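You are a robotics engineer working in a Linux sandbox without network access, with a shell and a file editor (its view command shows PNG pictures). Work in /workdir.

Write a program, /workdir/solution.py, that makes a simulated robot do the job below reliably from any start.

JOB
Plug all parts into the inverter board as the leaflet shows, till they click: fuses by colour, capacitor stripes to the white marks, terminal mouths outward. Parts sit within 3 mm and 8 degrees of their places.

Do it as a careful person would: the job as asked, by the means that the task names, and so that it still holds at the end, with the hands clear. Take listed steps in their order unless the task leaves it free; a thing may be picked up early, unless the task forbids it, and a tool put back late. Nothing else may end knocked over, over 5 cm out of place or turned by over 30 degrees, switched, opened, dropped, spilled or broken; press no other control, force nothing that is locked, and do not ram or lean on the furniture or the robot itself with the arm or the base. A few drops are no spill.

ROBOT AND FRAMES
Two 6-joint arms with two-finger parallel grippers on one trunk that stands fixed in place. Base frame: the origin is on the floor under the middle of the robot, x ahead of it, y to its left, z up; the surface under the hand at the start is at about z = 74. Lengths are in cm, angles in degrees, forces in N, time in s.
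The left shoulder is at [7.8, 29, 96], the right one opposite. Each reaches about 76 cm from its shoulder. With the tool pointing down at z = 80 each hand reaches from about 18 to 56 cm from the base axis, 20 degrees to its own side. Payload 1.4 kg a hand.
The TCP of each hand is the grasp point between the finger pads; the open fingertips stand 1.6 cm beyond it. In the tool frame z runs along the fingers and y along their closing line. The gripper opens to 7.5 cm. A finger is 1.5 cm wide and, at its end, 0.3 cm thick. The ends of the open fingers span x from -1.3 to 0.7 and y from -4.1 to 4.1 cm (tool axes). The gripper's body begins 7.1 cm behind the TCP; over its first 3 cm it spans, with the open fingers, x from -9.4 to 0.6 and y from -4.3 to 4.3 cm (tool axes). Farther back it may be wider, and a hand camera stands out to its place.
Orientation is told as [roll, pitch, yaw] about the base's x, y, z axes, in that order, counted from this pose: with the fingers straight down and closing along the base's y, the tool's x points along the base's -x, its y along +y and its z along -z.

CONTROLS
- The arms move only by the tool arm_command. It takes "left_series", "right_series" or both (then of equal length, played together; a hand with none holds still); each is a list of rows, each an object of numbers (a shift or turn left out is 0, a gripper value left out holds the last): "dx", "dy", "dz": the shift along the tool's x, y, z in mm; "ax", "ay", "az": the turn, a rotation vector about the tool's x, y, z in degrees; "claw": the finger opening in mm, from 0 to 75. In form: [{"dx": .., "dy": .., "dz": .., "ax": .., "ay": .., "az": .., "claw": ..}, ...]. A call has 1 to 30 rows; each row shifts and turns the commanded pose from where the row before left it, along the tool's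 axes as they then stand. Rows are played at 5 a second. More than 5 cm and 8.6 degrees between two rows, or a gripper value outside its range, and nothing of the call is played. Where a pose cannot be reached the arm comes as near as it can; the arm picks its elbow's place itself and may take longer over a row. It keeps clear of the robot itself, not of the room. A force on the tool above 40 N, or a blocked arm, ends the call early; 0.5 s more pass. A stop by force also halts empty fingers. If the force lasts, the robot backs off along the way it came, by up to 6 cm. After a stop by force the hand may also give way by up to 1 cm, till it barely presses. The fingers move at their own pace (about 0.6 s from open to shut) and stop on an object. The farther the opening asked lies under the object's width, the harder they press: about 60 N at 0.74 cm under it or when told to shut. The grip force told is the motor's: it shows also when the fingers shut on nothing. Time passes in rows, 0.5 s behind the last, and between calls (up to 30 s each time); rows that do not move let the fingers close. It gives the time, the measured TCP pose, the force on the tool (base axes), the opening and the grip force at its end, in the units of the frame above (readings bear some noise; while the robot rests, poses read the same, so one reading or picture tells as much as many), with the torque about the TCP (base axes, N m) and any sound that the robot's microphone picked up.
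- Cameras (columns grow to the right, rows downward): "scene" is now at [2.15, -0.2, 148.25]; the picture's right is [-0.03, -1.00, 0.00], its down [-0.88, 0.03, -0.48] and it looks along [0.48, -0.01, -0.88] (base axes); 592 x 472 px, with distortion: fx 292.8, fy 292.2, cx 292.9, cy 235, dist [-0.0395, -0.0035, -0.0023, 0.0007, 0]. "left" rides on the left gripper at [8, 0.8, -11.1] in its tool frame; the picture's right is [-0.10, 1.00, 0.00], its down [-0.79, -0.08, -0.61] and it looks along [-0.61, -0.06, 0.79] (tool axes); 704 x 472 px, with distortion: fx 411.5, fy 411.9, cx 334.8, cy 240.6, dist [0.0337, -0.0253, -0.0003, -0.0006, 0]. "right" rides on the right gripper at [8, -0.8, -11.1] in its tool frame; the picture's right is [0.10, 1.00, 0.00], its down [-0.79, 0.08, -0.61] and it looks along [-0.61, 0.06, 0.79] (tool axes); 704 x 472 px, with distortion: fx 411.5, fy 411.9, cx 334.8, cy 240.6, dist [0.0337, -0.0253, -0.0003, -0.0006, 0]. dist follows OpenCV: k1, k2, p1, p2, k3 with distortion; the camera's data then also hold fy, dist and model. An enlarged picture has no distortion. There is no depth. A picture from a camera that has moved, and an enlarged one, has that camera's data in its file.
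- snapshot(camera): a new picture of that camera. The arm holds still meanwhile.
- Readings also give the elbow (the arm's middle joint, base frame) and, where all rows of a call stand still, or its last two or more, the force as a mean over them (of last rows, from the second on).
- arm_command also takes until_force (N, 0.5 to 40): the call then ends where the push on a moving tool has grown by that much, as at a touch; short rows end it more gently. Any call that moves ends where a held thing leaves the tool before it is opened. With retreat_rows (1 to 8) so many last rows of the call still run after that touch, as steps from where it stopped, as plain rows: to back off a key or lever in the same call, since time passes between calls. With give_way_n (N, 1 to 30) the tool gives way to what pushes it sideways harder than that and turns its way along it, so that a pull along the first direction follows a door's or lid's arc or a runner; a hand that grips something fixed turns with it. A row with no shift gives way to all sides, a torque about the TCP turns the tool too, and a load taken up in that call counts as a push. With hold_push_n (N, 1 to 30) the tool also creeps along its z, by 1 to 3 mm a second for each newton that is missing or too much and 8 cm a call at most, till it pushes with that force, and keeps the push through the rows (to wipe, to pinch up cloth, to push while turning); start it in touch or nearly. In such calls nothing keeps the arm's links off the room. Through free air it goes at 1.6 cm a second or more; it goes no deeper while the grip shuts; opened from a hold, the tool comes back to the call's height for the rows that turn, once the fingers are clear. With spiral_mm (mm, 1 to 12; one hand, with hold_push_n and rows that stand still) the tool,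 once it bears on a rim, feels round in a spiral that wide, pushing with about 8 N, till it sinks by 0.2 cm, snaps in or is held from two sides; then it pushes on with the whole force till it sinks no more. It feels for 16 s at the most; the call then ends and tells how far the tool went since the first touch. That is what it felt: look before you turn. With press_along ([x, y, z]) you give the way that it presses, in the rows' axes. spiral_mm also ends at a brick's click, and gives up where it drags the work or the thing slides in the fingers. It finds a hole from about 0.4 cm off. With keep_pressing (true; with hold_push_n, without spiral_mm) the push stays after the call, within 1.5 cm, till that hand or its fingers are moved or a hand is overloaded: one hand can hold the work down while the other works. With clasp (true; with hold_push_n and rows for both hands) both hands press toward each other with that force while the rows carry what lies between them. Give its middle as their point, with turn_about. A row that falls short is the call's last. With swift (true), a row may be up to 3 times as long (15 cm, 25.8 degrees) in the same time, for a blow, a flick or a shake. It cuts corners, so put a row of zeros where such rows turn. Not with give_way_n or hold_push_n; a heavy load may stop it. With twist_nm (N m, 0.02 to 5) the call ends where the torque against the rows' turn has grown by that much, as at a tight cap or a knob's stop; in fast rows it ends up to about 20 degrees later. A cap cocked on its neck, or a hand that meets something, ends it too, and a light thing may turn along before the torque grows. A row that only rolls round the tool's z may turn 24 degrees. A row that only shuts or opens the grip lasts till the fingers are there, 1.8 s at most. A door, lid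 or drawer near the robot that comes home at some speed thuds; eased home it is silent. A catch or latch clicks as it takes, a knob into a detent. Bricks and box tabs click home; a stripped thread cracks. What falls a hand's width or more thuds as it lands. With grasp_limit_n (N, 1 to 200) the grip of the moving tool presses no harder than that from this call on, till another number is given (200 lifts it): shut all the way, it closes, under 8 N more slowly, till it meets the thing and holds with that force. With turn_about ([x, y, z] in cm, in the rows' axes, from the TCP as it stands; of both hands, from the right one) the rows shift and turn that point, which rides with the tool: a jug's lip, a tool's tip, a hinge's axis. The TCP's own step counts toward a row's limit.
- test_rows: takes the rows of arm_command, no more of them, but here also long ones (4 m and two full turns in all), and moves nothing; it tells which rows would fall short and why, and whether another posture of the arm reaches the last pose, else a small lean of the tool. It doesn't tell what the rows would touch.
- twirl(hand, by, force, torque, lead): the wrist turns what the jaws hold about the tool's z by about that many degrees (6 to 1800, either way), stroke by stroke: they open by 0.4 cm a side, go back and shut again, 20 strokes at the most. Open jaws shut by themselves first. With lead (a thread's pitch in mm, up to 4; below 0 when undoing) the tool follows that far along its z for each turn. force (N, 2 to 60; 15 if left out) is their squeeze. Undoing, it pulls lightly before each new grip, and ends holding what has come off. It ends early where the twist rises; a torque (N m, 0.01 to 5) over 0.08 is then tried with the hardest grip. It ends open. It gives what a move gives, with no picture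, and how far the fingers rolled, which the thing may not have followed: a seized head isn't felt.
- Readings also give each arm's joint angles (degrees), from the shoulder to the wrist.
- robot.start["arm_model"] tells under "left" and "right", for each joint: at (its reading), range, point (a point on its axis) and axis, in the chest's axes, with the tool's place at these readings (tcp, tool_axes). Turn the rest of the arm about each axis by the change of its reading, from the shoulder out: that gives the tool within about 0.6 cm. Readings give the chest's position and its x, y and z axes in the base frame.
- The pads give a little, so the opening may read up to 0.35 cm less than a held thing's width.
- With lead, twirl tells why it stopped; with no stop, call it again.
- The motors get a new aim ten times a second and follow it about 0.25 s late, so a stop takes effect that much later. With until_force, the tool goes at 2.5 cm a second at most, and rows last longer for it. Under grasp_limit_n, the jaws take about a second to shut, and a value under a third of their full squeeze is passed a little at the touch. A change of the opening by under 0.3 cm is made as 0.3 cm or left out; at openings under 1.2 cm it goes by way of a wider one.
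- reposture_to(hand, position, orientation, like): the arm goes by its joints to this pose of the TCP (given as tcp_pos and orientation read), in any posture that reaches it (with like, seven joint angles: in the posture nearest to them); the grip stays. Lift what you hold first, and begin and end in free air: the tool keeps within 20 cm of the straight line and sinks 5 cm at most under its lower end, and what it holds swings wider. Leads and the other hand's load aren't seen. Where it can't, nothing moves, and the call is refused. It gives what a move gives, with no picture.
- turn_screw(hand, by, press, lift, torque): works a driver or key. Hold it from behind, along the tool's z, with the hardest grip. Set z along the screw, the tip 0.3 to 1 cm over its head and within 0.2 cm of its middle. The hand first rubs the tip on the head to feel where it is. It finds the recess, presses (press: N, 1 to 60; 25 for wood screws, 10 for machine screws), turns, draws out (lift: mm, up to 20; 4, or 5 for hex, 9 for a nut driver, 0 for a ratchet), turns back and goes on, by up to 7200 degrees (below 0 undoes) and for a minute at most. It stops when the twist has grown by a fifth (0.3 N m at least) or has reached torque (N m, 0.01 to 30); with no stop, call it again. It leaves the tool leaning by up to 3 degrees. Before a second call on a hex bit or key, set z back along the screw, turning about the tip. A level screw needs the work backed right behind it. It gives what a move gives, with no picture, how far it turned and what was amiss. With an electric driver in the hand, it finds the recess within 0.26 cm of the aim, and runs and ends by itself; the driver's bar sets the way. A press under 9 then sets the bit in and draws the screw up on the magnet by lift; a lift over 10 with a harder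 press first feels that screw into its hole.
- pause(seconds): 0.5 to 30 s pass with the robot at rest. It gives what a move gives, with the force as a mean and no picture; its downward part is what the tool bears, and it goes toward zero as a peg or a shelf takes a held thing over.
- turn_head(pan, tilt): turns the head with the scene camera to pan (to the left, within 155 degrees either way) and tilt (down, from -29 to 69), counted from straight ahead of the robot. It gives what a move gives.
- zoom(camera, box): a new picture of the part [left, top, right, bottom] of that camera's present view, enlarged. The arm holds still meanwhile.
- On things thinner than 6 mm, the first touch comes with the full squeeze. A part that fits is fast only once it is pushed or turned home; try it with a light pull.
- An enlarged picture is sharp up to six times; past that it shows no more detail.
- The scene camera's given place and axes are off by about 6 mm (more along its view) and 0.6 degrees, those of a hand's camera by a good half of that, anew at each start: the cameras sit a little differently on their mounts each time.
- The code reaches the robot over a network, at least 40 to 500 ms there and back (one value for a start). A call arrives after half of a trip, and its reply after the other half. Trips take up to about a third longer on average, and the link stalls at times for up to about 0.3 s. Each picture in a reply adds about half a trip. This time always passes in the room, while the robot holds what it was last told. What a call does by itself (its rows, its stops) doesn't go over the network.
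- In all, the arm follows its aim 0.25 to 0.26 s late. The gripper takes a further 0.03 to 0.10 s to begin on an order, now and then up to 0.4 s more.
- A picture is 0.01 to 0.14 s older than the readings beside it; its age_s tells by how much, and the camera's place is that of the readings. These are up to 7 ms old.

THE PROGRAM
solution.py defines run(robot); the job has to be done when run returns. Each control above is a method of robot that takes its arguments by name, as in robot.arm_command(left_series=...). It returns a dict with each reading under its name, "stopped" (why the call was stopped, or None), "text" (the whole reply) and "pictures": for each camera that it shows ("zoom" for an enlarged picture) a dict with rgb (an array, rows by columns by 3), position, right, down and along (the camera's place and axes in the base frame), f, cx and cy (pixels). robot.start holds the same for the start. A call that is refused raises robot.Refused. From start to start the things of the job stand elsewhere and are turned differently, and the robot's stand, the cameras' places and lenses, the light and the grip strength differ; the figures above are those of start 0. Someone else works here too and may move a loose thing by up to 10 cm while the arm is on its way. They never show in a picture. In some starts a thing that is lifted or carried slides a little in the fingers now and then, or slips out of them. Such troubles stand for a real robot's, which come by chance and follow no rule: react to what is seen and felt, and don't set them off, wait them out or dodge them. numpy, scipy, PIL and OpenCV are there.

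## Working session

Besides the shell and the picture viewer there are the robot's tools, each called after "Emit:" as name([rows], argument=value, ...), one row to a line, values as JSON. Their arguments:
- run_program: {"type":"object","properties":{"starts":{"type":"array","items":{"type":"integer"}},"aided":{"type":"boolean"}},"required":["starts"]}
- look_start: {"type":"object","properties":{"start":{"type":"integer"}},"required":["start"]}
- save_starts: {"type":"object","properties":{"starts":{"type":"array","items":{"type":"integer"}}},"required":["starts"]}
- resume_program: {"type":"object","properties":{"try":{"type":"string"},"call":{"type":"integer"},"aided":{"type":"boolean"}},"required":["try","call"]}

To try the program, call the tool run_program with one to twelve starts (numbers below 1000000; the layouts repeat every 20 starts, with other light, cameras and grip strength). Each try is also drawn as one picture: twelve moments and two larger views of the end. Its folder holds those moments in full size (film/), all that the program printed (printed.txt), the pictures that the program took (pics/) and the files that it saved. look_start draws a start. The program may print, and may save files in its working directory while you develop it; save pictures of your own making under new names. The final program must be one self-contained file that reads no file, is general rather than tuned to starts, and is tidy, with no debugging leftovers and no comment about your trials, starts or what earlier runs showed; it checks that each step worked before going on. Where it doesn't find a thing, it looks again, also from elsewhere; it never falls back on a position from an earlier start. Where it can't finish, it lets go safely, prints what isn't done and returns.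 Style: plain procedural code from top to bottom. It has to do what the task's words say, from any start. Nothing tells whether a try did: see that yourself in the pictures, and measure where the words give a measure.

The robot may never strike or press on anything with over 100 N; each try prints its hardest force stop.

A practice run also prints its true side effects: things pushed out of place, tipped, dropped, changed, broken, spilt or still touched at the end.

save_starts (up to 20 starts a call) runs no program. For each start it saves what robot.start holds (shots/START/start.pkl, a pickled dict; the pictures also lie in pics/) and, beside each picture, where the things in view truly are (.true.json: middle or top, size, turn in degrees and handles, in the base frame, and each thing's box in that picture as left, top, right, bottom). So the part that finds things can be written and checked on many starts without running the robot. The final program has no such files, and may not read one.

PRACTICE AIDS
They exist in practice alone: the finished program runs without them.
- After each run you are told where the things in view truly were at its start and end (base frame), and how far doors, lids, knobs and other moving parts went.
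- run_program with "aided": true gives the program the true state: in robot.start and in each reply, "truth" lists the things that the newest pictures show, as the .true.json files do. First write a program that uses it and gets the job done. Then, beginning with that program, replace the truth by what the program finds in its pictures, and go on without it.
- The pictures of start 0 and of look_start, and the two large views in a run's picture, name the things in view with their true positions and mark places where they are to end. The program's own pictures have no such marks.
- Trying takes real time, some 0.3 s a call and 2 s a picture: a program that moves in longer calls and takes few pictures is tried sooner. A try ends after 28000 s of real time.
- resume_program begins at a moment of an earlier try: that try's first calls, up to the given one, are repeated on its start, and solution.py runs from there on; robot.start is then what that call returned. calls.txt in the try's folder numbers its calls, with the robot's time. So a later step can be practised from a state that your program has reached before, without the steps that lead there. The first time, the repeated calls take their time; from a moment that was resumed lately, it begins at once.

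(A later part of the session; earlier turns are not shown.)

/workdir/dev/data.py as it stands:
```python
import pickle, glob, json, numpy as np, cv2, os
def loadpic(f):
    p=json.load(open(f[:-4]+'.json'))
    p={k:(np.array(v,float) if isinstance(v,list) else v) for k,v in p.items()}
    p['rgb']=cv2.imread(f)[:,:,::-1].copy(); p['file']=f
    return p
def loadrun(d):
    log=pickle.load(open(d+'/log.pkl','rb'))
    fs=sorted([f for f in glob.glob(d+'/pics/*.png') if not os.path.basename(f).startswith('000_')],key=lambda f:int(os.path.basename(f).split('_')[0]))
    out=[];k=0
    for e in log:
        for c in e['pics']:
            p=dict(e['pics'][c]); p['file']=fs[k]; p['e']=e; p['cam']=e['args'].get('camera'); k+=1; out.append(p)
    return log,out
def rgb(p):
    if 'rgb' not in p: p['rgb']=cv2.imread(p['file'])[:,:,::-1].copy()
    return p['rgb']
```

```bash
cd /workdir && sed -n 18,58p runs/028_start1/out.txt | cut -c1-230; grep -n "inspect" runs/028_start1/out.txt | head; ls runs/028_start1/o00[5-9]* runs/028_start1/o01[0-4]*
```

```text
[65 107s]   found yellow fuse 1.12 [35 38 74] up [0.01 1.00 .05] yaw 167
[65 107s]   found driver 1.12 [28 17 75] up [-.00 1.00 -.05] yaw 37
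[65 107s]   found capacitor 1.11 [42 25 77] up [0.01 -.00 1.00] yaw -91
[65 107s]   found terminal 1.09 [45 -20 76] up [-.00 .01 1.00] yaw -90
[65 107s]   found relay 1.09 [29 8.12 75] up [-.02 1.00 -.04] yaw 65
[65 107s]   found relay 1.09 [26 -4.03 75] up [-.01 1.00 -.02] yaw 6
[65 107s]   found terminal 1.09 [30 -20 76] up [-.00 -.01 1.00] yaw -90
[65 107s]   found choke 1.08 [57 11 75] up [-.00 1.00 -.02] yaw 21
[65 107s]   found heat sink 1.06 [56 -4.77 75] up [-.00 1.00 .00] yaw 2
[65 107s]   found green fuse 1.05 [48 45 74] up [-.01 1.00 .04] yaw -21
[65 107s]   found transformer 1.03 [62 -21 75] up [0.00 1.00 .01] yaw 131
[65 107s]   found orange fuse 0.96 [28 25 76] up [0.02 -.00 1.00] yaw -92
[65 107s]   survey done; missing set()
[66 107s]   label hues [27 140 53]
[66 107s] FETCH choke left cost 5.64 at [57 11 75] lean 28.79 w 3.40
[68 161s]   examine choke 1.01 [0.18 .02 -.01 .06 1.27 .63]
[69 164s]   half way [-.05 .12 -.21 -.27 -.14 -.08] F=[-9  3  2] open 5.91
[70 166s]   close_in [0.02 .08 -.08 -.10 .02 -.02] F=[-10   4   2]
[71 168s]   gripped 3.29 of 3.40
[73 170s]   held choke gap 3.29 [0.90 .99] [0.90 1.00] [0.90 1.00] [0.78 .97] [0.55 .84]
[73 170s]      moved 1.00 [-.00 .06 .09 .02 -.04 .11]
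[73 170s] OPTIONS choke left direct 12.05 handover 3.88 limit 12.05
[75 175s]   held choke gap 3.29 [0.88 .95] [0.87 .97] [0.87 .97] [0.72 .92] [0.68 .83]
[75 175s]      moved 0.95 [0.02 -.01 .02 .20 -.06 .09]
[77 180s]   taker sees 0.37 [-.05 .09 -.07 -.04 .01 .16] q [58 45 122 -62 115 -51] [3.02 42 93 62 42 100] rooms [0.64 .65 .66 .66]
[78 182s]   half way [-.09 .08 -.07 .02 .09 .44] F=[ 6 -2 -1] open 4.01
[79 184s]   close_in [-.18 .03 .03 .01 -.11 .26] F=[ 2 -2  1]
[80 186s]   taken 1.41 of 1.50 F=[ 2 -1  1] giver moved [0.03 -.02 -.01]
[84 196s]   held choke gap 1.41 [0.69 .79] [0.76 .92] [0.53 .91] [0.72 .94] [0.76 .92]
[84 196s]      moved 0.92 [-.14 -.05 .22 -.12 .49 -.04]
[84 196s] OPTIONS choke right direct 1.28 handover None limit 12.05
[87 205s]   held choke gap 1.41 [0.77 .88] [0.76 .89] [0.46 .82] [0.64 .86] [0.47 .77]
[87 205s]      moved 0.88 [0.02 .01 .02 .05 -.06 -.06]
[87 205s]  ABOVE 0 aim [-.00 -.00] place [0.17 .04 1.44 -.06 -.23 -.12] seat [-.15 -.08 .04 -.02 .20 -.12] lean 19.68 watched False
[95 217s]    steered 8 0.10 q3 55.70
[96 219s]  LAND place [-.05 .05 .59 -.39 .17 .30] pin 0.73 F=[-4 -5  6]
[97 221s]   text: heard: snap
[97 221s]  PRESS 12 snap F=[ 2  3 14]
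[100 226s] ===== choke True took 119 real 288
[100 226s] FETCH transformer right cost 3.73 at [62 -21 75] lean 20.70 w 3.60
[102 231s]   examine transformer 0.92 [-.20 -.06 .15 -1.02 -1.02 -.07]
85:[141 308s]   inspect choke 0.74 0.72
86:[141 308s]   inspect transformer 0.59 0.60
188:[268 615s]   inspect capacitor 0.89 0.67
189:[268 615s]   inspect capacitor 0.92 0.68
190:[268 615s]   inspect capacitor 0.90 0.67
247:[339 773s]   inspect heat sink 0.83 0.85
248:[339 773s]   inspect driver 0.77 0.67
307:[407 924s]   inspect relay 0.95 0.95
308:[407 924s]   inspect relay 0.98 0.99
418:[553 1199s]   inspect orange fuse 0.87 0.86
runs/028_start1/o0068_examine.jpg
runs/028_start1/o0073_held.jpg
runs/028_start1/o0075_held.jpg
runs/028_start1/o0077_taker.jpg
runs/028_start1/o0084_held.jpg
runs/028_start1/o0087_held.jpg
runs/028_start1/o0102_examine.jpg
runs/028_start1/o0108_held.jpg
runs/028_start1/o0110_held.jpg
runs/028_start1/o0112_taker.jpg
runs/028_start1/o0120_held.jpg
runs/028_start1/o0123_held.jpg
runs/028_start1/o0135_held.jpg
runs/028_start1/o0141_inspect.jpg
runs/028_start1/o0143_examine.jpg
runs/028_start1/o0148_held.jpg
```

```bash
cd /workdir && grep -n "text:\|TROUBLE" runs/028_start1/out.txt | cut -c1-200; sed -n 119,188p runs/028_start1/out.txt | cut -c1-210 | grep -v "held\|moved"; ls runs/028_start1/*inspect*
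```

```text
54:[97 221s]   text: heard: snap
82:[136 299s]   text: heard: snap
100:[156 339s]   text: heard: snap
116:[173 373s]   text: heard: snap
147:[213 456s]   text: heard: pop
150:[214 472s]   text: stopped in row 30 (right hand): the arm was blocked; the commanded pose is now the measured one
151:[214 472s] TROUBLE the right arm was stopped: stopped in row 30 (right hand): the arm was blocked; the commanded pose is now the measured one
185:[262 598s]   text: heard: snap
216:[298 687s]   text: heard: snap
244:[334 763s]   text: heard: snap
250:[340 773s]   text: every row is in reach
275:[367 834s]   text: heard: snap
279:[372 846s]   text: every row is in reach
304:[402 913s]   text: heard: snap
325:[425 958s]   text: heard: snap
387:[512 1107s]   text: heard: snap
415:[548 1186s]   text: heard: snap
434:[566 1226s]   text: heard: snap
453:[585 1259s]   text: heard: snap
[176 377s] FETCH capacitor left cost 11.23 at [65 33 75] lean 30.47 w 2.50
[178 382s]   examine capacitor 1.20 [0.04 -.08 -.11 .44 -.66 -.13]
[180 388s]   half way [-.00 .03 -.11 -.03 -.05 -.12] F=[-10  -2   2] open 3.63
[181 390s]   close_in [-.13 .10 -.21 -.17 -.16 .00] F=[-12  -2   3]
[182 392s]   gripped 2.34 of 2.50
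[184 394s] OPTIONS capacitor left direct 12.07 handover 8.05 limit 12.07
[189 408s]   taker sees 0.94 [-.13 .06 -.11 -.23 .60 .21] q [13 36 112 29 30 38] [65 7.35 130 2.83 100 -100] rooms [0.50 .50 .50 .53]
[190 410s]   half way [-.00 .02 -.11 .37 -.41 .13] F=[-4 -6  1] open 5.04
[191 412s]   close_in [-.15 .21 .27 .00 -.30 -.09] F=[-2 -4  1]
[196 421s] OPTIONS capacitor right direct 5.17 handover None limit 12.07
[199 429s]  ABOVE 0 aim [-.00 -.00] place [-.15 .02 1.73 -.48 1.07 2.92] seat [0.12 -.08 .03 -.07 -.18 .06] lean 40.67 watched False
[202 434s]  ABOVE 1 aim [-.00 -.00] place [0.11 -.23 1.72 .00 .32 .38] seat [0.13 -.00 .02 -.13 -.16 .04] lean 40.69 watched False
[208 443s]    steered 6 0.05 q3 61.35
[209 445s]  LAND place [-.18 -.17 .52 -.10 1.07 .72] pin 0.70 F=[-3 -4  7]
[211 447s]  PRESS 12 place [-.29 -.15 .70 -.29 .21 -120] F=[ 0  2 17] False
[213 456s]   text: heard: pop
[213 456s] OPTIONS capacitor right direct 12.07 handover None limit 12.07
[213 456s]   lay at [31 -13 78] up [0.00 .00 1.00] lean 41.18
[214 472s]   text: stopped in row 30 (right hand): the arm was blocked; the commanded pose is now the measured one
[214 472s] TROUBLE the right arm was stopped: stopped in row 30 (right hand): the arm was blocked; the commanded pose is now the measured one
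[215 474s] OPTIONS capacitor right direct 12.07 handover None limit 12.07
[215 474s]   lay at [31 -13 78] up [0.00 .00 1.00] lean 41.18
[220 492s] FETCH capacitor left cost 0.49 at [31 -13 78] lean 0.00 w 2.50
[225 506s]   examine capacitor 0.65 [0.93 -.12 .53 -84 38 -31]
[225 506s] FETCH capacitor right cost 4.70 at [30 -16 77] lean 10.73 w 2.50
[228 522s]   examine capacitor 1.06 [0.62 -.03 .59 -.08 .52 -.27]
[230 527s]   half way [-.08 -.02 -.01 -.15 -.22 -.40] F=[1 2 3] open 5.05
[231 529s]   close_in [-.03 .08 .00 .11 -.19 -.11] F=[0 1 3]
[232 531s]   gripped 2.38 of 2.50
[234 534s] OPTIONS capacitor right direct 15.07 handover 4.20 limit 15.07
[236 540s] OPTIONS capacitor right direct 15.07 handover 3.84 limit 15.07
[240 551s]   taker sees 0.88 [0.10 .10 -.17 -.21 .62 -.64] q [18 33 102 53 55 89] [35 20 143 -37 45 -100] rooms [0.35 .34 .35 .33]
[242 556s]   half way [-.06 -.09 .17 .12 .12 .03] F=[-2  4  3] open 5.04
[243 557s]   close_in [0.10 .09 .01 .05 .09 .00] F=[-2  3  2]
[248 567s] OPTIONS capacitor left direct 0.44 handover None limit 15.07
[249 573s]   side views 61 [0.65 .70 .74]
[253 584s]  ABOVE 0 aim [-.00 -.00] place [0.19 -.07 1.55 -.32 .08 .06] seat [0.02 .06 .05 .02 .04 -.01] lean 9.57 watched True
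[257 591s]    steered 4 0.06 q3 74.78
[258 593s]  LAND place [0.06 -.11 .61 -.57 1.01 -.20] pin 0.70 F=[-4  1  6]
[261 595s]  PRESS 12 place [-.03 -.01 .38 -.32 .84 .34] F=[ 1  0 15] False
[262 598s]   text: heard: snap
[262 598s]  PRESS 24 snap F=[-3  0 25]
[265 603s] ===== capacitor True took 226 real 796
[268 615s]   inspect capacitor 0.89 0.67
runs/028_start1/o0141_inspect.jpg
runs/028_start1/o0268_inspect.jpg
runs/028_start1/o0339_inspect.jpg
runs/028_start1/o0407_inspect.jpg
runs/028_start1/o0553_inspect.jpg
runs/028_start1/o0590_inspect.jpg
```

View /workdir/runs/028_start1/film.png

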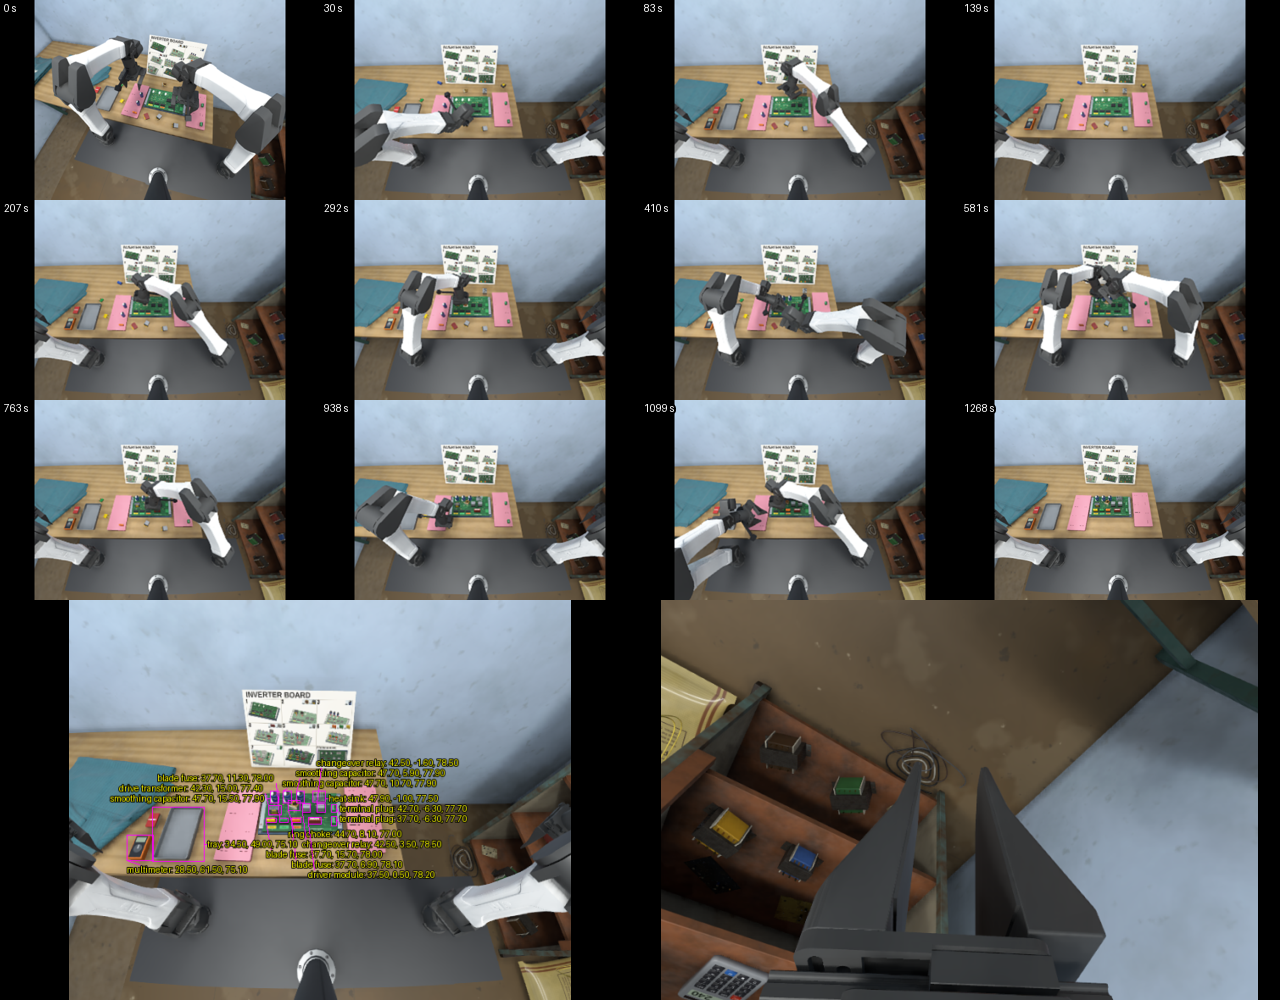

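```bash
cd /workdir && ls runs/028_start1/pics | sed -n 1,400p | awk -F_ '$1>=190 && $1<=226' | grep png | tr '\n' ' '; sed -n 135,150p runs/028_start1/out.txt | cut -c1-220; cat tmp/c4.py | head -30; sed -n 208,218p runs/028_start1/calls.txt | cut -c1-200
```

```text
192_left.png 197_left.png 200_left.png 210_left.png 217_left.png 219_left.png 222_right.png [196 421s] OPTIONS capacitor right direct 5.17 handover None limit 12.07
[199 429s]   held capacitor gap 2.36 [0.87 .96] [0.87 .96] [0.87 .96] [0.74 .92] [0.70 .86]
[199 429s]      moved 0.96 [-.06 .04 -.01 -.54 .61 2.87]
[199 429s]  ABOVE 0 aim [-.00 -.00] place [-.15 .02 1.73 -.48 1.07 2.92] seat [0.12 -.08 .03 -.07 -.18 .06] lean 40.67 watched False
[202 434s]   held capacitor gap 2.36 [0.89 .98] [0.89 .98] [0.89 .98] [0.77 .95] [0.71 .87]
[202 434s]      moved 0.98 [0.01 -.02 .00 -.02 .00 .28]
[202 434s]  ABOVE 1 aim [-.00 -.00] place [0.11 -.23 1.72 .00 .32 .38] seat [0.13 -.00 .02 -.13 -.16 .04] lean 40.69 watched False
[208 443s]    steered 6 0.05 q3 61.35
[209 445s]  LAND place [-.18 -.17 .52 -.10 1.07 .72] pin 0.70 F=[-3 -4  7]
[211 447s]   held capacitor gap 2.36 [0.87 .97] [0.87 .98] [0.87 .98] [0.60 .93] [0.70 .95]
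[211 447s]      moved 1.03 [-.02 .06 -.02 .64 -.56 -121]
[211 447s]  PRESS 12 place [-.29 -.15 .70 -.29 .21 -120] F=[ 0  2 17] False
[213 456s]   text: heard: pop
[213 456s] OPTIONS capacitor right direct 12.07 handover None limit 12.07
[213 456s]   lay at [31 -13 78] up [0.00 .00 1.00] lean 41.18
[214 472s]   text: stopped in row 30 (right hand): the arm was blocked; the commanded pose is now the measured one
exec(open('/workdir/dev/lib.py').read())
d=sys.argv[1]; ims=[]
for n in map(int,sys.argv[2:]):
    p=pic_at(d,n); print(n,p['file'])
    ims.append(cv2.resize(overlay(p,[(q.kind.model,q.pose if q.hand is None else tool(q.hand)@q.hold) for q in S.parts if (q.pose is not None or q.hand) and not q.seated]),None,fx=.9,fy=.9,interpolation=cv2.INTER_AREA))
h=max(i.shape[0] for i in ims); w=max(i.shape[1] for i in ims)
ims=[cv2.copyMakeBorder(i,0,h-i.shape[0],0,w-i.shape[1],0) for i in ims]
if len(ims)%2: ims.append(ims[0]*0)
cv2.imwrite('tmp/m.png',np.vstack([np.hstack(ims[i:i+2]) for i in range(0,len(ims),2)]))
208 443.0 s arm_command
209 445.4 s arm_command
210 447.3 s arm_command
211 447.6 s snapshot
212 449.7 s arm_command
213 456.5 s arm_command
214 472.3 s arm_command
215 474.1 s pause
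216 479.5 s reposture_to
217 485.7 s arm_command
218 488.3 s arm_command
```

```bash
cd /workdir && cat src/s8_plan.py src/s5_room.py
```

```text
# ---------------------------------------------------------------- choosing grasps
# A grasp is the tool's pose in the part's frame, with the width between the fingers and a cost; lower is better.

PAD = np.array([(x, 0, z) for z in np.arange(1.375, -1.3, -0.25)
                for x in np.arange(0.45, np.interp(z, (-1.33, 1.5), (-2.6, -0.73)), -0.25)])
PAD_POINT = pose([0.15, 0, -1.05])  # from the point that is gripped to the TCP
BACK = pose([0, 0, -3.6])           # from a grasp to where its approach begins
SPARE = 0.5                         # room on each side of a part for fingers that let it go
SPARES = (1.25, 1, 0.75, 0.5, 0.35)  # the same for fingers that take it, as far as there is room

# Balls along the camera's view: of a held part, and of a resting part from where the approach begins.
SIGHT_LINE = np.array([(8 * share, 0, 1.5 - 12.6 * share, 1.3 - share) for share in np.arange(0.15, 0.8, 0.1)])
VIEW_CONE = np.array([(8 * share, 0, 1 - 15.7 * share, 2.6 * (1 - share)) for share in np.arange(0.2, 0.9, 0.07)])


def stations(low, high):
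    reach = max((high - low) / 2 - 0.5, 0.15)
    return (low + high) / 2 + np.linspace(-reach, reach, 2 * int(np.ceil(min(reach / 0.45, 3))) + 1)


def grasps_of(kind):
    """All grasps with the pads flat on two faces of a part. 'aside' is the grip's distance from the part's z axis."""
    if not hasattr(kind, 'grasps'):
        table = []
        spins = [turn(z=spin) for spin in (range(0, 90, 15) if kind is KINDS['capacitor'] else [0])]
        for axis, angle, flip in itertools.product((0, 1), range(0, 360, 10), (1, -1)):
            low, high = kind.faces[axis].min(0), kind.faces[axis].max(0)
            y = flip * np.eye(3)[axis]
            z = rot(y * angle) @ [0, 0, -1]
            points = box(*[(0,) if k == axis else stations(low[k], high[k]) for k in range(3)])
            G = np.tile(pose(R=np.c_[np.cross(y, z), y, z]) @ PAD_POINT, (len(points), 1, 1))
            pad = carry(G[0], PAD) + points[:, None]
            G[:, :3, 3] += points
            on = ((pad > low) & (pad < high)).all(-1)
            area, centre = on.sum(1) / 16, (pad * on[..., None]).sum(1) / np.maximum(on.sum(1), 1)[:, None]
            cost = 3 * np.maximum(1 - area / 2.4, 0) ** 2 + 0.4 * norm(centre - [0, 0, kind.size[2] / 2]) ** 2
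            columns = np.full(len(G), high[axis] - low[axis]), cost, norm(centre[:, :2])
            table += [[column[area > 0.7] for column in (spin @ G, *columns)] for spin in spins]
        kind.grasps = SimpleNamespace(**dict(zip(('pose', 'width', 'cost', 'aside'), map(np.concatenate, zip(*table)))))
    return kind.grasps


def loose_grasps(kind, T):
    """Grasps from any side, also askew, banked or near an end: good enough to move a resting part to a better place."""
    corners, centre = carry(T, kind.model.corners), middle(kind, T)
    bottom, top = corners[:, 2].min(), corners[:, 2].max()
    yaw, bank, lean, aside, depth = box(range(0, 360, 10), (0, -10, 10), range(-60, 61, 6), np.arange(-1.6, 1.7, 0.8),
                                        (1.3, 0.6)).T
    yaw += np.degrees(np.arctan2(*T[1::-1, abs(T[2, :3]).argmin()]))
    level = Rotation.from_euler('Z', yaw[:, None], degrees=True).as_matrix()
    spans = (carry(T, part_balls(kind)[:, :3]) - centre) @ level
    low, high = spans.min(1), spans.max(1)
    width, rise = (high - low)[:, 1], np.sin(np.radians(abs(bank)))
    G = np.tile(np.eye(4), (len(yaw), 1, 1))
    G[:, :3, :3] = Rotation.from_euler('ZXY', np.c_[yaw, bank, lean], degrees=True).as_matrix() @ DOWN
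    G[:, :3, 3] = centre + level[:, :, 1] * (high + low)[:, 1:2] / 2 + level[:, :, 0] * aside[:, None]
    tips = 0.55 + 0.006 * abs(lean)
    G[:, 2, 3] = np.maximum(top - depth, bottom + tips + (width / 2 + 0.4) * rise)
    overlap = top - G[:, 2, 3] + tips - width / 2 * rise
    along = abs(level[:, :, 1] @ T[:3, :3])
    askew, on_pins = np.degrees(np.arccos(np.minimum(along.max(1), 1))), along[:, 2] > 0.7
    cost = 3 + (askew / 15) ** 2 * (1 + abs(aside)) + on_pins + 2 * abs(aside) + 12 * rise + 2 * np.maximum(1.5 - overlap, 0)
    k = (overlap > 0.3) & (aside > low[:, 0] + 0.4) & (aside < high[:, 0] - 0.4) & (cost < 20)
    return SimpleNamespace(pose=inv(T) @ G[k] @ PAD_POINT, width=width[k], cost=cost[k])


def strain(hand, poses, bent=46):
    """The cost of the arm's posture at each pose: it moves finely only well within its reach.

    A wrist that is truly pitched more than it reads goes with an elbow that is truly straighter than it reads.
    """
    q = rough_joints(hand, poses)
    elbow = rough_joints(hand, pose([max(0.33 * S.correction[hand][3], 0), 0, 0]) @ poses)[..., 2]
    cost = (np.maximum(14 - slack(q), 0) / 8) ** 2 + (np.maximum(bent - elbow, 0) / 11) ** 2
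    return np.where((slack(q) > 1) & (elbow > bent - 30), cost, np.inf)


def lean(poses):
    return np.degrees(np.arccos(np.clip(-poses[..., 2, 2], -1, 1)))


def squeeze(room, scant, ample, least=None):
    """The cost of having only so much room."""
    cost = 4 * (np.maximum(ample - room, 0) / (ample - scant)) ** 2
    return np.where(room > (scant if least is None else least), cost, np.inf)


def best_of(hand, grasps, cost, room_cost, count):
    """The cheapest grasps, as (cost, hand, pose, width); the room round them is checked only as far as needed."""
    order, chosen = np.argsort(cost)[:np.isfinite(cost).sum()], []
    for first in range(0, len(order), 150):
        some = order[first:first + 150]
        if len(chosen) >= count and cost[some[0]] > chosen[count - 1][0]:
            break
        chosen += [(c, hand, grasps.pose[k], grasps.width[k]) for k, c in zip(some, cost[some] + room_cost(some)) if c < 99]
        chosen.sort(key=lambda c: c[0])
    return chosen[:count]


def round_about(part, point):
    """The obstacles near a point. What is right under it is sunk a little, since the fingertips may touch that."""
    blocks = []
    for T, half, name in near(obstacles(part), point, 24):
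        under = abs(T[2, 3] + half[2] - floor_at(point)) < 0.01
        blocks.append((pose([0, 0, -0.45 * under]) @ T, half, name))
    return blocks


def view_room(poses, blocks):
    """How clear the camera's view of a resting part is, from where the approach to each pose begins."""
    return np.minimum(clearance(placed(poses, VIEW_CONE), [S.stand]),
                      clearance(placed(poses, VIEW_CONE * [1, 1, 1, 0.5]), blocks))


def pick_costs(poses, widths, blocks, spares):
    """The cost of going down on a part at each pose, for each room to spare beside the fingers."""
    costs = []
    for spare in spares:
        balls = np.concatenate([placed(P, hand_balls(widths + 2 * spare)) for P in (poses, poses @ BACK)], 1)
        costs.append(squeeze(clearance(balls, blocks), 0.1, 0.55, -0.25) + (0.45 / spare) ** 2
                     + 2 * np.maximum(1.6 - clearance(balls, [S.stand]), 0))
    return np.array(costs) + 3 * np.clip(-view_room(poses, blocks), 0, 1.5)


def picks(part, T, hand, grasps, count):
    """The best grasps with which a hand can take a part that rests at T."""
    poses, blocks = T @ grasps.pose, round_about(part, middle(part.kind, T))
    cost = grasps.cost + np.where((lean(poses) < 66) & (grasps.width < 6), (lean(poses) / 25) ** 2, np.inf)
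    cost += np.max([strain(hand, P) for P in (poses, poses @ BACK, pose([0, 0, 1.5]) @ poses)], axis=0)
    for miss in S.misses:
        cost += 4 * (norm(poses[:, :3, 3] - miss[:3, 3]) + 4 * norm(poses[:, :3, 0] - miss[:3, 0]) < 1.3)
    return best_of(hand, grasps, cost, lambda k: pick_costs(poses[k], grasps.width[k], blocks, SPARES[2::2]).min(0),
                   count)


def seatings(part, target, hand, grasps, count):
    """The best grasps with which a hand can plug a part in."""
    poses, blocks = target @ grasps.pose, near(obstacles(part), target[:3, 3], 24)
    cost = grasps.cost + 3 * grasps.aside ** 2 + np.where(lean(poses) < 43, (lean(poses) / 22) ** 2, np.inf)
    cost += 1.5 * np.maximum(strain(hand, poses, 57), strain(hand, pose([0, 0, 3]) @ poses))

    def room_cost(k):
        room = [clearance(placed(poses[k], hand_balls(grasps.width[k] + 2 * s)), blocks) for s in (0, SPARE)]
        return squeeze(np.minimum(*room), 0.2, 0.7) + 1.5 * np.clip(-clearance(placed(poses[k], SIGHT_LINE), blocks), 0, 1)

    return best_of(hand, grasps, cost, room_cost, count)


def between_hands(A, a_width, B, b_width, spare=SPARE):
    """The room between two hands with grasps A and B (stacks) on one part, while the one or the other is open."""
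    room = np.full(len(A), 9.)
    for a, b in ((a_width, b_width + 2 * spare), (a_width + 2 * SPARE, b_width)):
        for P, p, Q, q in ((A, a, B, b), (B, b, A, a)):
            k = room > 0
            x, y, z, radius = placed(inv(P[k]) @ Q[k], hand_balls(q[k])).T
            for n, faces in enumerate(SHUT_HAND):
                points = np.array([x, abs(y) - p[k] / 2 * (n < 3), z, np.ones_like(x)], np.float32)
                room[k] = np.minimum(room[k], (np.tensordot(faces, points, 1).max(0) - radius).min(0))
    k = room > 0
    room[k] = np.minimum(room[k], apart(placed(A[k], BODY_BALLS), placed(B[k], BODY_BALLS)) - 1)
    return room


SHUT_HAND = [faces.astype(np.float32) for faces in hand_solids(0)[3:]]
MEETINGS = np.array([pose(place, R) for place in box((30, 36, 42), (-7, 0, 7), (85, 89, 94))
                     for R in Rotation.random(1200, random_state=0).as_matrix()])


def meeting(part, giver, A, B):
    """Where a hand with grasp A can give a part to the other with grasp B: (cost, the part's pose)."""
    taker, blocks = OTHER[giver], obstacles(part)
    cost = strain(giver, MEETINGS @ A) + (MEETINGS[:, 2, 3] - 85) / 6 + abs(MEETINGS[:, 0, 3] - 38) / 12
    poses, cost = MEETINGS[cost < 9], cost[cost < 9]
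    cost += np.max([strain(taker, poses @ B), strain(taker, poses @ B @ BACK), strain(giver, poses @ A @ BACK)], axis=0)
    for k in np.argsort(cost)[:min(60, np.isfinite(cost).sum())]:
        arms = [np.vstack([arm_balls(hand, rough_joints(hand, poses[k] @ G)), placed(poses[k] @ G, BODY_BALLS),
                           placed(poses[k] @ G @ BACK, BODY_BALLS)]) for hand, G in ((giver, A), (taker, B))]
        if clearance(np.vstack(arms), blocks) > 2.5 and min(apart(arms[0][:7], arms[1]), apart(arms[0], arms[1][:7])) > 3:
            return cost[k], poses[k]
    return np.inf, None


def handover(part, takes, seats, limit):
    """The best pair of a grasp that takes a part and one of the other hand that seats it: (cost, take, seat, where)."""
    best, fitting = (limit, None, None, None), []
    if not takes or not seats:
        return best
    (a_cost, _, A, a_width), (b_cost, _, B, b_width) = (map(np.array, zip(*grasps)) for grasps in (takes, seats))
    cost = a_cost[:, None] + b_cost + np.where(A[:, :3, 2] @ B[:, :3, 2].T < 0.45, 2, np.inf)
    order = np.argsort(cost, axis=None)[:min((cost < limit).sum(), 9000)]
    for first in range(0, len(order), 300):
        i, j = np.unravel_index(order[first:first + 300], cost.shape)
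        if len(fitting) > 20 and cost[i[0], j[0]] > fitting[0][0]:
            break
        total = cost[i, j] + squeeze(between_hands(A[i], a_width[i], B[j], b_width[j], 0.7), 0.1, 0.6)
        fitting = sorted(fitting + [f for f in zip(total, i, j) if f[0] < limit])
    tried = []
    for total, i, j in fitting:
        relative = A[i, :3, :3].T @ B[j, :3, :3]
        if total < best[0] and len(tried) < 6 and all(abs(relative - R).max() > 0.3 for R in tried):
            tried.append(relative)
            extra, where = meeting(part, takes[i][1], A[i], B[j])
            best = min(best, (total + extra, takes[i], seats[j], where), key=lambda b: b[0])
    return best


def plan_pick(part, T, seats):
    """The best way to take a part that rests at T, straight to its place or by the other hand: (cost, grasp)."""
    best, grasps = (40, None), grasps_of(part.kind)
    for hand in HANDS:
        if seats[hand]:
            cost, _, G, width = map(np.array, zip(*seats[hand]))
            direct = picks(part, T, hand, SimpleNamespace(pose=G, width=width, cost=cost), 1)
            best = min([best] + [(take[0], take) for take in direct], key=lambda b: b[0])
    for hand in HANDS:
        if seats[OTHER[hand]] and best[0] > seats[OTHER[hand]][0][0] + 2:
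            pair = handover(part, picks(part, T, hand, grasps, 120), seats[OTHER[hand]], best[0])
            best = pair[:2] if pair[1] else best
    return best


def all_seatings(part, target):
    return {hand: seatings(part, target, hand, grasps_of(part.kind), 160) for hand in HANDS}


def detour_cost(part, seats):
    """The cost of laying a part down and taking it anew."""
    return 9 + 3 * part.laid + min([seats[hand][0][0] for hand in HANDS if seats[hand]], default=np.inf)


def plan_fetch(part, seats):
    """As plan_pick; but where that is poor, a grasp with which the part can be laid down somewhere better."""
    best, detour = plan_pick(part, part.pose, seats), detour_cost(part, seats)
    for hand, grasps in itertools.product(HANDS, (grasps_of(part.kind), loose_grasps(part.kind, part.pose))):
        if best[0] > detour:
            best = min([best] + [(take[0] + detour, take) for take in picks(part, part.pose, hand, grasps, 1)],
                       key=lambda b: b[0])
    return best


def plan_laying(part, seats, width):
    """Where a held part is best laid down so that it can be taken anew. Returns its pose there."""
    hand, G, kind = part.hand, inv(part.hold), part.kind
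    inner = shaped(S.bench, cv2.MORPH_ERODE, 9)[::12, ::12]
    poses = []
    for x, y, _ in PLAN[::12, ::12][inner & (PLAN[::12, ::12, 0] > 23) & (PLAN[::12, ::12, 0] < 58)]:
        floors = {floor_at(corner) for corner in box(5, 5, (0,)) + [x, y, 0]}
        if len(floors) == 1 and max(floors) < FOAM_Z + 0.2 and abs(y) < 26:
            poses.append(pose([x, y, max(floors) - TABLE_Z]))
    rests = np.array([T @ turn(z=180 * way) for way in range(kind.ways) for T, _ in resting_poses(kind, TABLE_Z)])
    poses = (np.array(poses)[:, None] @ rests[lean(rests @ G) < 64][::2]).reshape(-1, 4, 4)
    wanted = OTHER[min(HANDS, key=lambda h: seats[h][0][0] if seats[h] else 99)]
    cost = np.maximum(strain(hand, poses @ G), strain(hand, poses @ G @ BACK)) + (lean(poses @ G) / 30) ** 2
    cost += abs(norm(poses[:, :2, 3] - [6, 30 * SIDE[wanted]]) - 34) / 5 + 2 * (abs(poses[:, 2, kind.flat]) < 0.9)
    cost += 6 * (poses[:, 2, 2] > 0.9)
    things = [b for b in obstacles(part) if b[2] not in ('bench', 'holder')]
    found = []
    for k in np.argsort(cost)[:min(np.isfinite(cost).sum(), 1500)]:
        T = poses[k]
        if len(found) < 8 and all(norm(T[:3, 3] - F[:3, 3]) > 9 or abs(T - F)[:3, :3].max() > 0.8 for _, F in found) \
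                and clearance(placed(T, part_balls(kind)), things) > 2.2 \
                and clearance(placed(T @ G, hand_balls(7.5)), [S.stand]) > 1.8 \
                and clearance(placed(T @ G, hand_balls(width + 2 * SPARE)), round_about(part, middle(kind, T))) > 0.15:
            found.append((0.3 * cost[k] + plan_pick(part, T, seats)[0], T))
    if not found:
        raise Trouble('no place to lay the %s down' % part.name)
    return min(found, key=lambda f: f[0])[1]


# ---------------------------------------------------------------- keeping clear of things
# An obstacle is a box: (pose of its middle, half sizes, name). A hand is a set of balls: rows of place and radius.

def block(T, *spans, name=''):
    corners = box(*spans)
    return T @ pose(corners.mean(0)), np.ptp(corners, axis=0) / 2, name


STAND = ((-20, 16.4), 84, (80.2, 86.4))  # the robot's stand reaches over the bench
UNKNOWN = block(np.eye(4), (0, 200), 400, (0, TABLE_Z + 6), name='all that may stand on the bench')


def part_blocks(part_kind, T, name=''):
    size = part_kind.size
    ends = part_kind.model.corners[part_kind.model.corners[:, 2] < -0.1]
    return [block(T, size[0], size[1], (0, size[2]), name=name),
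            block(T, *zip(ends.min(0)[:2], ends.max(0)[:2]), (-part_kind.pin, 0), name=name)]


def finger_balls():
    """One finger, measured from the edge of the gap."""
    balls = []
    table = np.array([(z, *x, *y) for z, x, y in FINGER[::-1]])
    for z in (1.5, 1.0, 0.4, -0.3, -1.33, -2.4, -3.6, -5.2, -7.1):
        back, front, inner, outer = (np.interp(z, table[:, 0], column) for column in table[:, 1:].T)
        for x in np.linspace(back, front, 3 if z > 0 else 4 if z > -3 else 5):
            balls += [(x, y, z, 0.035 * (1.5 - z)) for y in (inner, outer)]
    return np.array(balls)


FINGER_BALLS = finger_balls()
BODY_BALLS = np.array([(x, y, -8.7, 1.9) for x in (-8, -5.4, -2.8, -0.3) for y in (-4, -1.4, 1.4, 4)]
                      + [(-4.4, 0, -12.5, 3.8), (-4.4, 0, -16.6, 4.4), (1.5, 0, -12.6, 1.6), (4.5, 0, -12.6, 1.6),
                         (8.6, 0, -12, 2.3)])
HAND_BALLS = np.vstack([FINGER_BALLS, FINGER_BALLS * [1, -1, 1, 1], BODY_BALLS])
JAW = np.repeat([0.5, -0.5, 0], [len(FINGER_BALLS), len(FINGER_BALLS), len(BODY_BALLS)])[:, None] * [0, 1, 0, 0]


def hand_balls(opening):
    return HAND_BALLS + np.multiply.outer(opening, JAW)


def placed(T, balls):
    """Balls carried to a pose, or to each of a stack of poses."""
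    points = balls[..., :3] @ np.swapaxes(T[..., :3, :3], -1, -2) + T[..., None, :3, 3]
    return np.concatenate([points, np.broadcast_to(balls[..., 3:], (*points.shape[:-1], 1))], -1)


def arm_balls(hand, q):
    """The links above the hand."""
    _, places, axes = chain(hand, true_joints(hand, q))
    centres = [places[2] + (places[3] - places[2]) * share for share in (0, 0.25, 0.5, 0.75, 1)]
    return placed(stand(hand), np.c_[centres + [places[4] + 4 * axes[4], places[4] - 4 * axes[4]],
                                     [6, 4.5, 4.5, 4.5, 4.6, 3.7, 3.7]])


def part_balls(part_kind):
    """Points all over a part, in its own frame."""
    (w, t, h), pin = part_kind.size, part_kind.pin
    points = itertools.product(np.linspace(-w / 2, w / 2, 3), (-t / 2, 0, t / 2), (0, h / 2, h))
    tips = part_kind.model.corners[part_kind.model.corners[:, 2] < 0.01 - pin]
    points = np.vstack([list(points), box(*zip(tips.min(0)[:2], tips.max(0)[:2]), (-pin,))])
    return np.c_[points, np.zeros(len(points))]


def clearance(balls, blocks):
    """The least distance between a set of balls (or each of a stack of sets) and the boxes; below 0 they overlap."""
    balls = balls.astype(np.float32)
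    frames, halves = (np.array([b[k] for b in blocks], np.float32) for k in (0, 1))
    x, y, z = (abs(balls[..., :3] @ frames[:, :3, k].T - (frames[:, :3, k] * frames[:, :3, 3]).sum(1)) - halves[:, k]
               for k in range(3))
    outside = np.sqrt(np.maximum(x, 0) ** 2 + np.maximum(y, 0) ** 2 + np.maximum(z, 0) ** 2)
    return (outside + np.minimum(np.maximum(np.maximum(x, y), z), 0) - balls[..., 3:]).min((-1, -2))


def near(blocks, point, distance):
    return [b for b in blocks if clearance(np.r_[point, 0][None], [b]) < distance]


def apart(a, b):
    """The least distance between two sets of balls, or between the sets of two stacks."""
    a, b = a[..., :, None, :], b[..., None, :, :]
    return (norm(a[..., :3] - b[..., :3]) - a[..., 3] - b[..., 3]).min((-1, -2))


def obstacles(skip=None):
    blocks = list(S.fixtures)
    for part in S.parts:
        if part is not skip and part.pose is not None and part.hand is None:
            blocks += part_blocks(part.kind, part.pose, part.name)
    return blocks


def held_by(hand):
    return next((part for part in S.parts if part.hand == hand), None)


def carried_balls(hand, opening):
    """The hand and what it holds, in the tool frame."""
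    part = held_by(hand)
    return np.vstack([hand_balls(opening)] + ([placed(part.hold, part_balls(part.kind))] if part else []))


def whole_arm(hand, q):
    return np.vstack([placed(tool_at(hand, q), carried_balls(hand, gap(hand))), arm_balls(hand, q)])


def path_room(hand, path, balls, blocks, other):
    """How much room is to spare along a path of joint angles. Less is asked for close to its two ends."""
    samples = [path[0]]
    for a, b in zip(path, path[1:]):
        count = int((abs(b - a) * [1, 1, 0.8, 0.5, 0.4, 0.3]).max() / 2.5) + 1
        samples += [a + (b - a) * (k + 1) / count for k in range(count)]
    ends, least = [tool_at(hand, path[0]), tool_at(hand, path[-1])], 99.
    for q in samples[1:-1]:
        T = tool_at(hand, q)
        away = min(norm(T[:3, 3] - end[:3, 3]) + 0.1 * norm(offset(end, T)[3:]) for end in ends)
        all_balls = np.vstack([placed(T, balls), arm_balls(hand, q)])
        room = min(clearance(all_balls, blocks), apart(all_balls[::2], other) - 0.5)
        least = min(least, room - min(0.3 + 0.3 * away, 2.2))
        if least < -1:
            break
    return least


def route(hand, goal, opening):
    """A path of joint angles to the goal that keeps clear of everything: straight, or by one or two waypoints."""
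    start, other = joints(hand), whole_arm(OTHER[hand], joints(OTHER[hand]))
    balls, blocks = carried_balls(hand, opening), obstacles()
    rng = np.random.default_rng(0)

    def raised(q, height):
        return rough_joints(hand, pose([0, 0, height]) @ tool_at(hand, q))

    paths = [[]]
    for height in (2, 4, 7, 11):
        paths += [[raised((start + goal) / 2, height)], [raised(start, height)], [raised(goal, height)],
                  [raised(start, height), raised(goal, height)]]
    for spread in np.linspace(0.2, 1.5, 150):
        shift = rng.normal(size=6) * [15, 15, 20, 30, 25, 40] * spread + np.array([0, -12, 5, 0, 0, 0]) * spread
        paths.append([start + (goal - start) * share + shift for share in ((0.5,), (0.1, 0.9))[rng.integers(2)]])
    best = (-99, None)
    for vias in paths:
        if all(slack(q) > 1.5 for q in vias):
            room = path_room(hand, [start] + vias + [goal], balls, blocks, other)
            best = max(best, (room, vias), key=lambda b: b[0])
            if room > 0:
                break
    if best[0] < -0.9:
        raise Trouble('no clear way for the %s arm' % hand)
    return best[1] + [goal]


def allowed(hand, poses):
    """Whether the arm's own guard lets it reach these poses so close to the stand."""
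    if clearance(placed(np.array(poses), hand_balls(7.5)), [S.stand]).min() > 3:
        return True
    aims = [S.aim[hand], (S.aim[hand] + solve(hand, poses[0])) / 2] + [solve(hand, T) for T in poses]
    rows = [row(offset(forward(hand, a), forward(hand, b))) for a, b in zip(aims, aims[1:])]
    return "robot's body" not in call('test_rows', **{hand + '_series': rows})['text']


def travel(hand, goal, claw=None, rest=2):
    """Takes the arm through free air to a true pose or to given joint angles."""
    if S.adrift[hand]:
        anchor(hand)
    goal = solve(hand, goal) if np.ndim(goal) == 2 else np.array(goal, float)
    if slack(goal) < -1:
        raise Trouble('the %s arm does not reach that far' % hand)
    path = route(hand, goal, max(gap(hand), claw or 0))
    last = goal - ([joints(hand)] + path)[-2]
    way = np.clip(last / 1.5, -1, 1)
    path[-1] = goal + way * np.where(way > 0, *S.lag[hand])
    slow = path[-1] - last * min(0.5, 2.5 / max(abs(last).max(), 0.1))
    play(hand, path[:-1] + [slow, path[-1]], claw, rest)
    if rest and abs(joints(hand) - goal).max() > 4:
        S.adrift[hand] = True
        raise Trouble('the %s arm did not arrive' % hand)
    if rest > 2:
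        learn_lag(hand, last)


PARKED = np.array([-61., 5, 95, 80, 90, 0])


def park(hand, claw=None):
    if abs(joints(hand) - PARKED).max() > 5:
        travel(hand, PARKED, claw, rest=0)
```

```bash
cd /workdir && export OMP_NUM_THREADS=1 && cat dev/lib.py && rm -f tmp/m.png && python3 tmp/c4.py runs/028_start1 199 202 211 223 ; cat tmp/c2.py
```

```text
import sys,glob,pickle,json,os
sys.path.insert(0,'/workdir/dev')
exec(''.join(open(f).read() for f in sorted(glob.glob('/workdir/src/s*.py'))))
from data import *
np.set_printoptions(precision=2,suppress=True,linewidth=200)
_t=open('/workdir/dev/tail.py').read(); exec(_t[_t.index('def overlay'):])
def named(truth):
    out=[];n=0
    for q in truth:
        if q['name'] in TN:
            name=TN[q['name']]
            if 'fuse' in name: name=('yellow','green','orange')[n]+' fuse'; n+=1
            out.append((name,truth_pose(q)))
    return out
def shot_truth(s):
    d=json.load(open(glob.glob('/workdir/shots/%d/pics/*scene.true.json'%(s%20))[0])); return d if isinstance(d,list) else d['things']
def runpics(d):
    out=[]
    ps=sorted(glob.glob(d+'/p[0-9]*.pkl'),key=lambda f:int(os.path.basename(f)[1:-4]))
    fs=sorted([f for f in glob.glob(d+'/pics/*.png') if not os.path.basename(f).startswith('000_')],key=lambda f:int(os.path.basename(f).split('_')[0]))
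    if len(fs)==len(ps)+1: del fs[3]
    byn={int(os.path.basename(f).split('_')[0]):f for f in fs}
    for f,g in zip(ps,fs):
        n=int(os.path.basename(f)[1:-4]); t=pickle.load(open(f,'rb')); p=t[0]; p['file']=g; p['n']=n; p['tools'],p['parts'],p['board']=t[1:4]; out.append(p)
    return out
def moves(d):
    out={}
    with open(d+'/moves.pkl','rb') as f:
        while True:
            try: n,st,stop=pickle.load(f); out[n]=st
            except EOFError: return out
def pic_at(d,n):
    """Picture of call n with its state restored into S."""
    ps=sorted(glob.glob(d+'/p[0-9]*.pkl')); fs=sorted([f for f in glob.glob(d+'/pics/*.png') if not os.path.basename(f).startswith('000_')],key=lambda f:int(os.path.basename(f).split('_')[0]))
    k=[int(os.path.basename(f)[1:-4]) for f in ps].index(n); t=pickle.load(open(ps[k],'rb')); p=t[0]
    same=[f for f in fs if norm(np.array(json.load(open(f[:-4]+'.json'))['position'])-p['position'])<1e-3 and abs(json.load(open(f[:-4]+'.json'))['f']-p['f'])<.5 and norm(np.array(json.load(open(f[:-4]+'.json'))['along'])-p['along'])<1e-4] if 0 else None
    tt=[i for i,f in enumerate(ps) if True]; uniq=[]; 
    cl=[l.split() for l in open(d+'/calls.txt')]
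    p['file']=None; p['tools'],parts,S.board,_,S.balance,S.fixtures=t[1:7]
    for f in fs:
        j=json.load(open(f[:-4]+'.json'))
        if 'position' in j and norm(np.array(j['position'])-p['position'])<.006 and norm(np.array(j['along'])-p['along'])<2e-3 and abs(j.get('f',j.get('fx',0))-p['f'])<1: p['file']=f; break
    rgb(p); S.parts=[SimpleNamespace(name=a,kind=KINDS[a],pose=T,hand=h,hold=H,seated=s,firm=True,laid=0) for a,T,h,H,s in parts]
    globals()['tool']=lambda h:p['tools'][h][0]; globals()['gap']=lambda h:p['tools'][h][1]
    p['hiders']=hiders(); return p
199 runs/028_start1/pics/233_right.png
202 runs/028_start1/pics/237_right.png
211 runs/028_start1/pics/246_right.png
import pickle,sys,numpy as np
np.set_printoptions(precision=2,suppress=True,linewidth=200)
d,h,a,b=sys.argv[1],sys.argv[2],int(sys.argv[3]),int(sys.argv[4])
f=open(d+'/moves.pkl','rb'); pq=None
F=lambda v:' '.join('%5.1f'%x for x in v)
while True:
    try: n,st,stop=pickle.load(f)
    except EOFError: break
    q,aim,g,Fo=st[h]
    if a<=n<=b: print(n,'q',F(q),'| dq',F(q-pq),'| aim-q',F(aim-q),'| F',np.round(Fo).astype(int),'STOP' if stop else '')
    pq=qTraceback (most recent call last):
  File "/workdir/tmp/c4.py", line 4, in <module>
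    p=pic_at(d,n); print(n,p['file'])
  File "<string>", line 35, in pic_at
ValueError: 223 is not in list
```

View /workdir/tmp/m.png

```text
The path /workdir/tmp/m.png does not exist. Please provide a valid path.
```

```bash
cd /workdir && export OMP_NUM_THREADS=1 && rm -f tmp/m.png && python3 tmp/c4.py runs/028_start1 199 202 211 225 ; python3 tmp/c2.py runs/028_start1 right 197 218
```

```text
199 runs/028_start1/pics/233_right.png
202 runs/028_start1/pics/237_right.png
211 runs/028_start1/pics/246_right.png
225 runs/028_start1/pics/262_left.png
197 q  51.3  57.4  57.7  23.2 102.7  17.4 | dq -12.8  41.5 -70.8  28.1   2.4 117.8 | aim-q  -0.4   0.8   1.7  -2.0   0.6   0.6 | F [1 1 3] 
198 q  50.7  57.5  60.8  19.4 103.1  18.1 | dq  -0.6   0.1   3.1  -3.8   0.4   0.7 | aim-q  -0.3   1.5   0.9  -1.6   0.8   0.7 | F [0 2 3] 
200 q  51.7  57.4  57.6  23.7 105.9  20.4 | dq   1.0  -0.1  -3.2   4.3   2.8   2.3 | aim-q   0.4   0.2  -1.0   0.6   0.9   0.6 | F [-3 -6 -2] 
201 q  51.7  57.6  60.4  20.5 105.9  20.4 | dq  -0.0   0.2   2.8  -3.2   0.0  -0.0 | aim-q   0.1   2.0  -0.3  -0.6   0.9  -0.0 | F [0 1 2] 
203 q  51.6  57.5  60.6  19.0 106.0  20.3 | dq  -0.1  -0.1   0.2  -1.5   0.1  -0.1 | aim-q   0.1  -0.2  -0.2  -1.0   0.8   0.1 | F [ 3  4 -1] 
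204 q  51.5  57.5  60.8  18.5 105.2  20.3 | dq  -0.1  -0.0   0.2  -0.5  -0.8   0.0 | aim-q   0.1  -0.2  -0.2  -0.7  -0.3   0.0 | F [1 0 1] 
205 q  51.5  57.5  61.3  18.6 105.3  20.3 | dq  -0.0  -0.0   0.6   0.2   0.1  -0.0 | aim-q   0.1  -0.2  -0.6   0.7   0.9   0.0 | F [ 1  2 -1] 
206 q  51.5  57.5  61.3  18.4 105.3  20.3 | dq  -0.0   0.0  -0.0  -0.2   0.0   0.0 | aim-q   0.1  -0.3  -0.0  -1.2   0.8   0.0 | F [2 3 0] 
207 q  51.5  57.5  61.3  18.3 105.3  20.3 | dq   0.0  -0.0   0.1  -0.0  -0.0  -0.0 | aim-q  -0.0  -0.2  -0.1  -1.1  -0.1   0.0 | F [-1 -1  0] 
208 q  51.4  57.5  61.4  18.0 105.3  20.3 | dq  -0.1  -0.0   0.0  -0.4  -0.0  -0.0 | aim-q   0.1  -0.2  -0.1  -0.8   0.9   0.0 | F [2 3 0] 
209 q  51.6  58.6  61.5  17.9 105.1  20.4 | dq   0.1   1.1   0.1  -0.1  -0.2   0.1 | aim-q  -0.1   3.2   0.8   2.6  -0.6  -0.1 | F [-3 -4  7] 
210 q  51.8  58.7  62.1  17.4 104.7  20.5 | dq   0.2   0.1   0.6  -0.4  -0.4   0.1 | aim-q  -0.0   6.3   3.7   7.0  -1.5  -0.1 | F [ 0  2 17] 
212 q  51.6  58.3  61.9  17.3 105.2  20.3 | dq  -0.1  -0.4  -0.2  -0.2   0.5  -0.2 | aim-q   0.1   0.4   0.2   0.2  -0.5   0.2 | F [3 4 2] 
213 q  40.4  76.5  20.6  77.0  49.5 -110.7 | dq -11.2  18.2 -41.3  59.8 -55.7 -131.0 | aim-q  -0.1   5.4 -10.3  10.7   0.4  -0.6 | F [ 2  2 -1] 
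214 q  48.0  71.0   0.4 -23.2  51.7 -68.6 | dq   7.6  -5.4 -20.2 -100.2   2.2  42.1 | aim-q -29.4 -66.2 142.4  37.3  -0.5   7.1 | F [-3 -4 -2] STOP
216 q  48.0  68.7  13.6 -25.0  51.4 -68.5 | dq  -0.1  -2.3  13.2  -1.9  -0.3   0.1 | aim-q   0.1   2.3 -13.2   1.9   0.3  -0.1 | F [0 0 2] 
217 q  19.4   2.4 142.5  13.9  51.9 -60.1 | dq -28.6 -66.3 128.9  38.9   0.6   8.4 | aim-q  -0.8  -0.1   0.4   0.3   0.4  -0.1 | F [ 4  2 -2] 
218 q  18.8   8.8 144.3   7.3  51.8 -61.0 | dq  -0.6   6.4   1.8  -6.6  -0.1  -0.9 | aim-q  -0.2   1.1   1.0  -2.2   0.9  -0.5 | F [0 0 5] 
```

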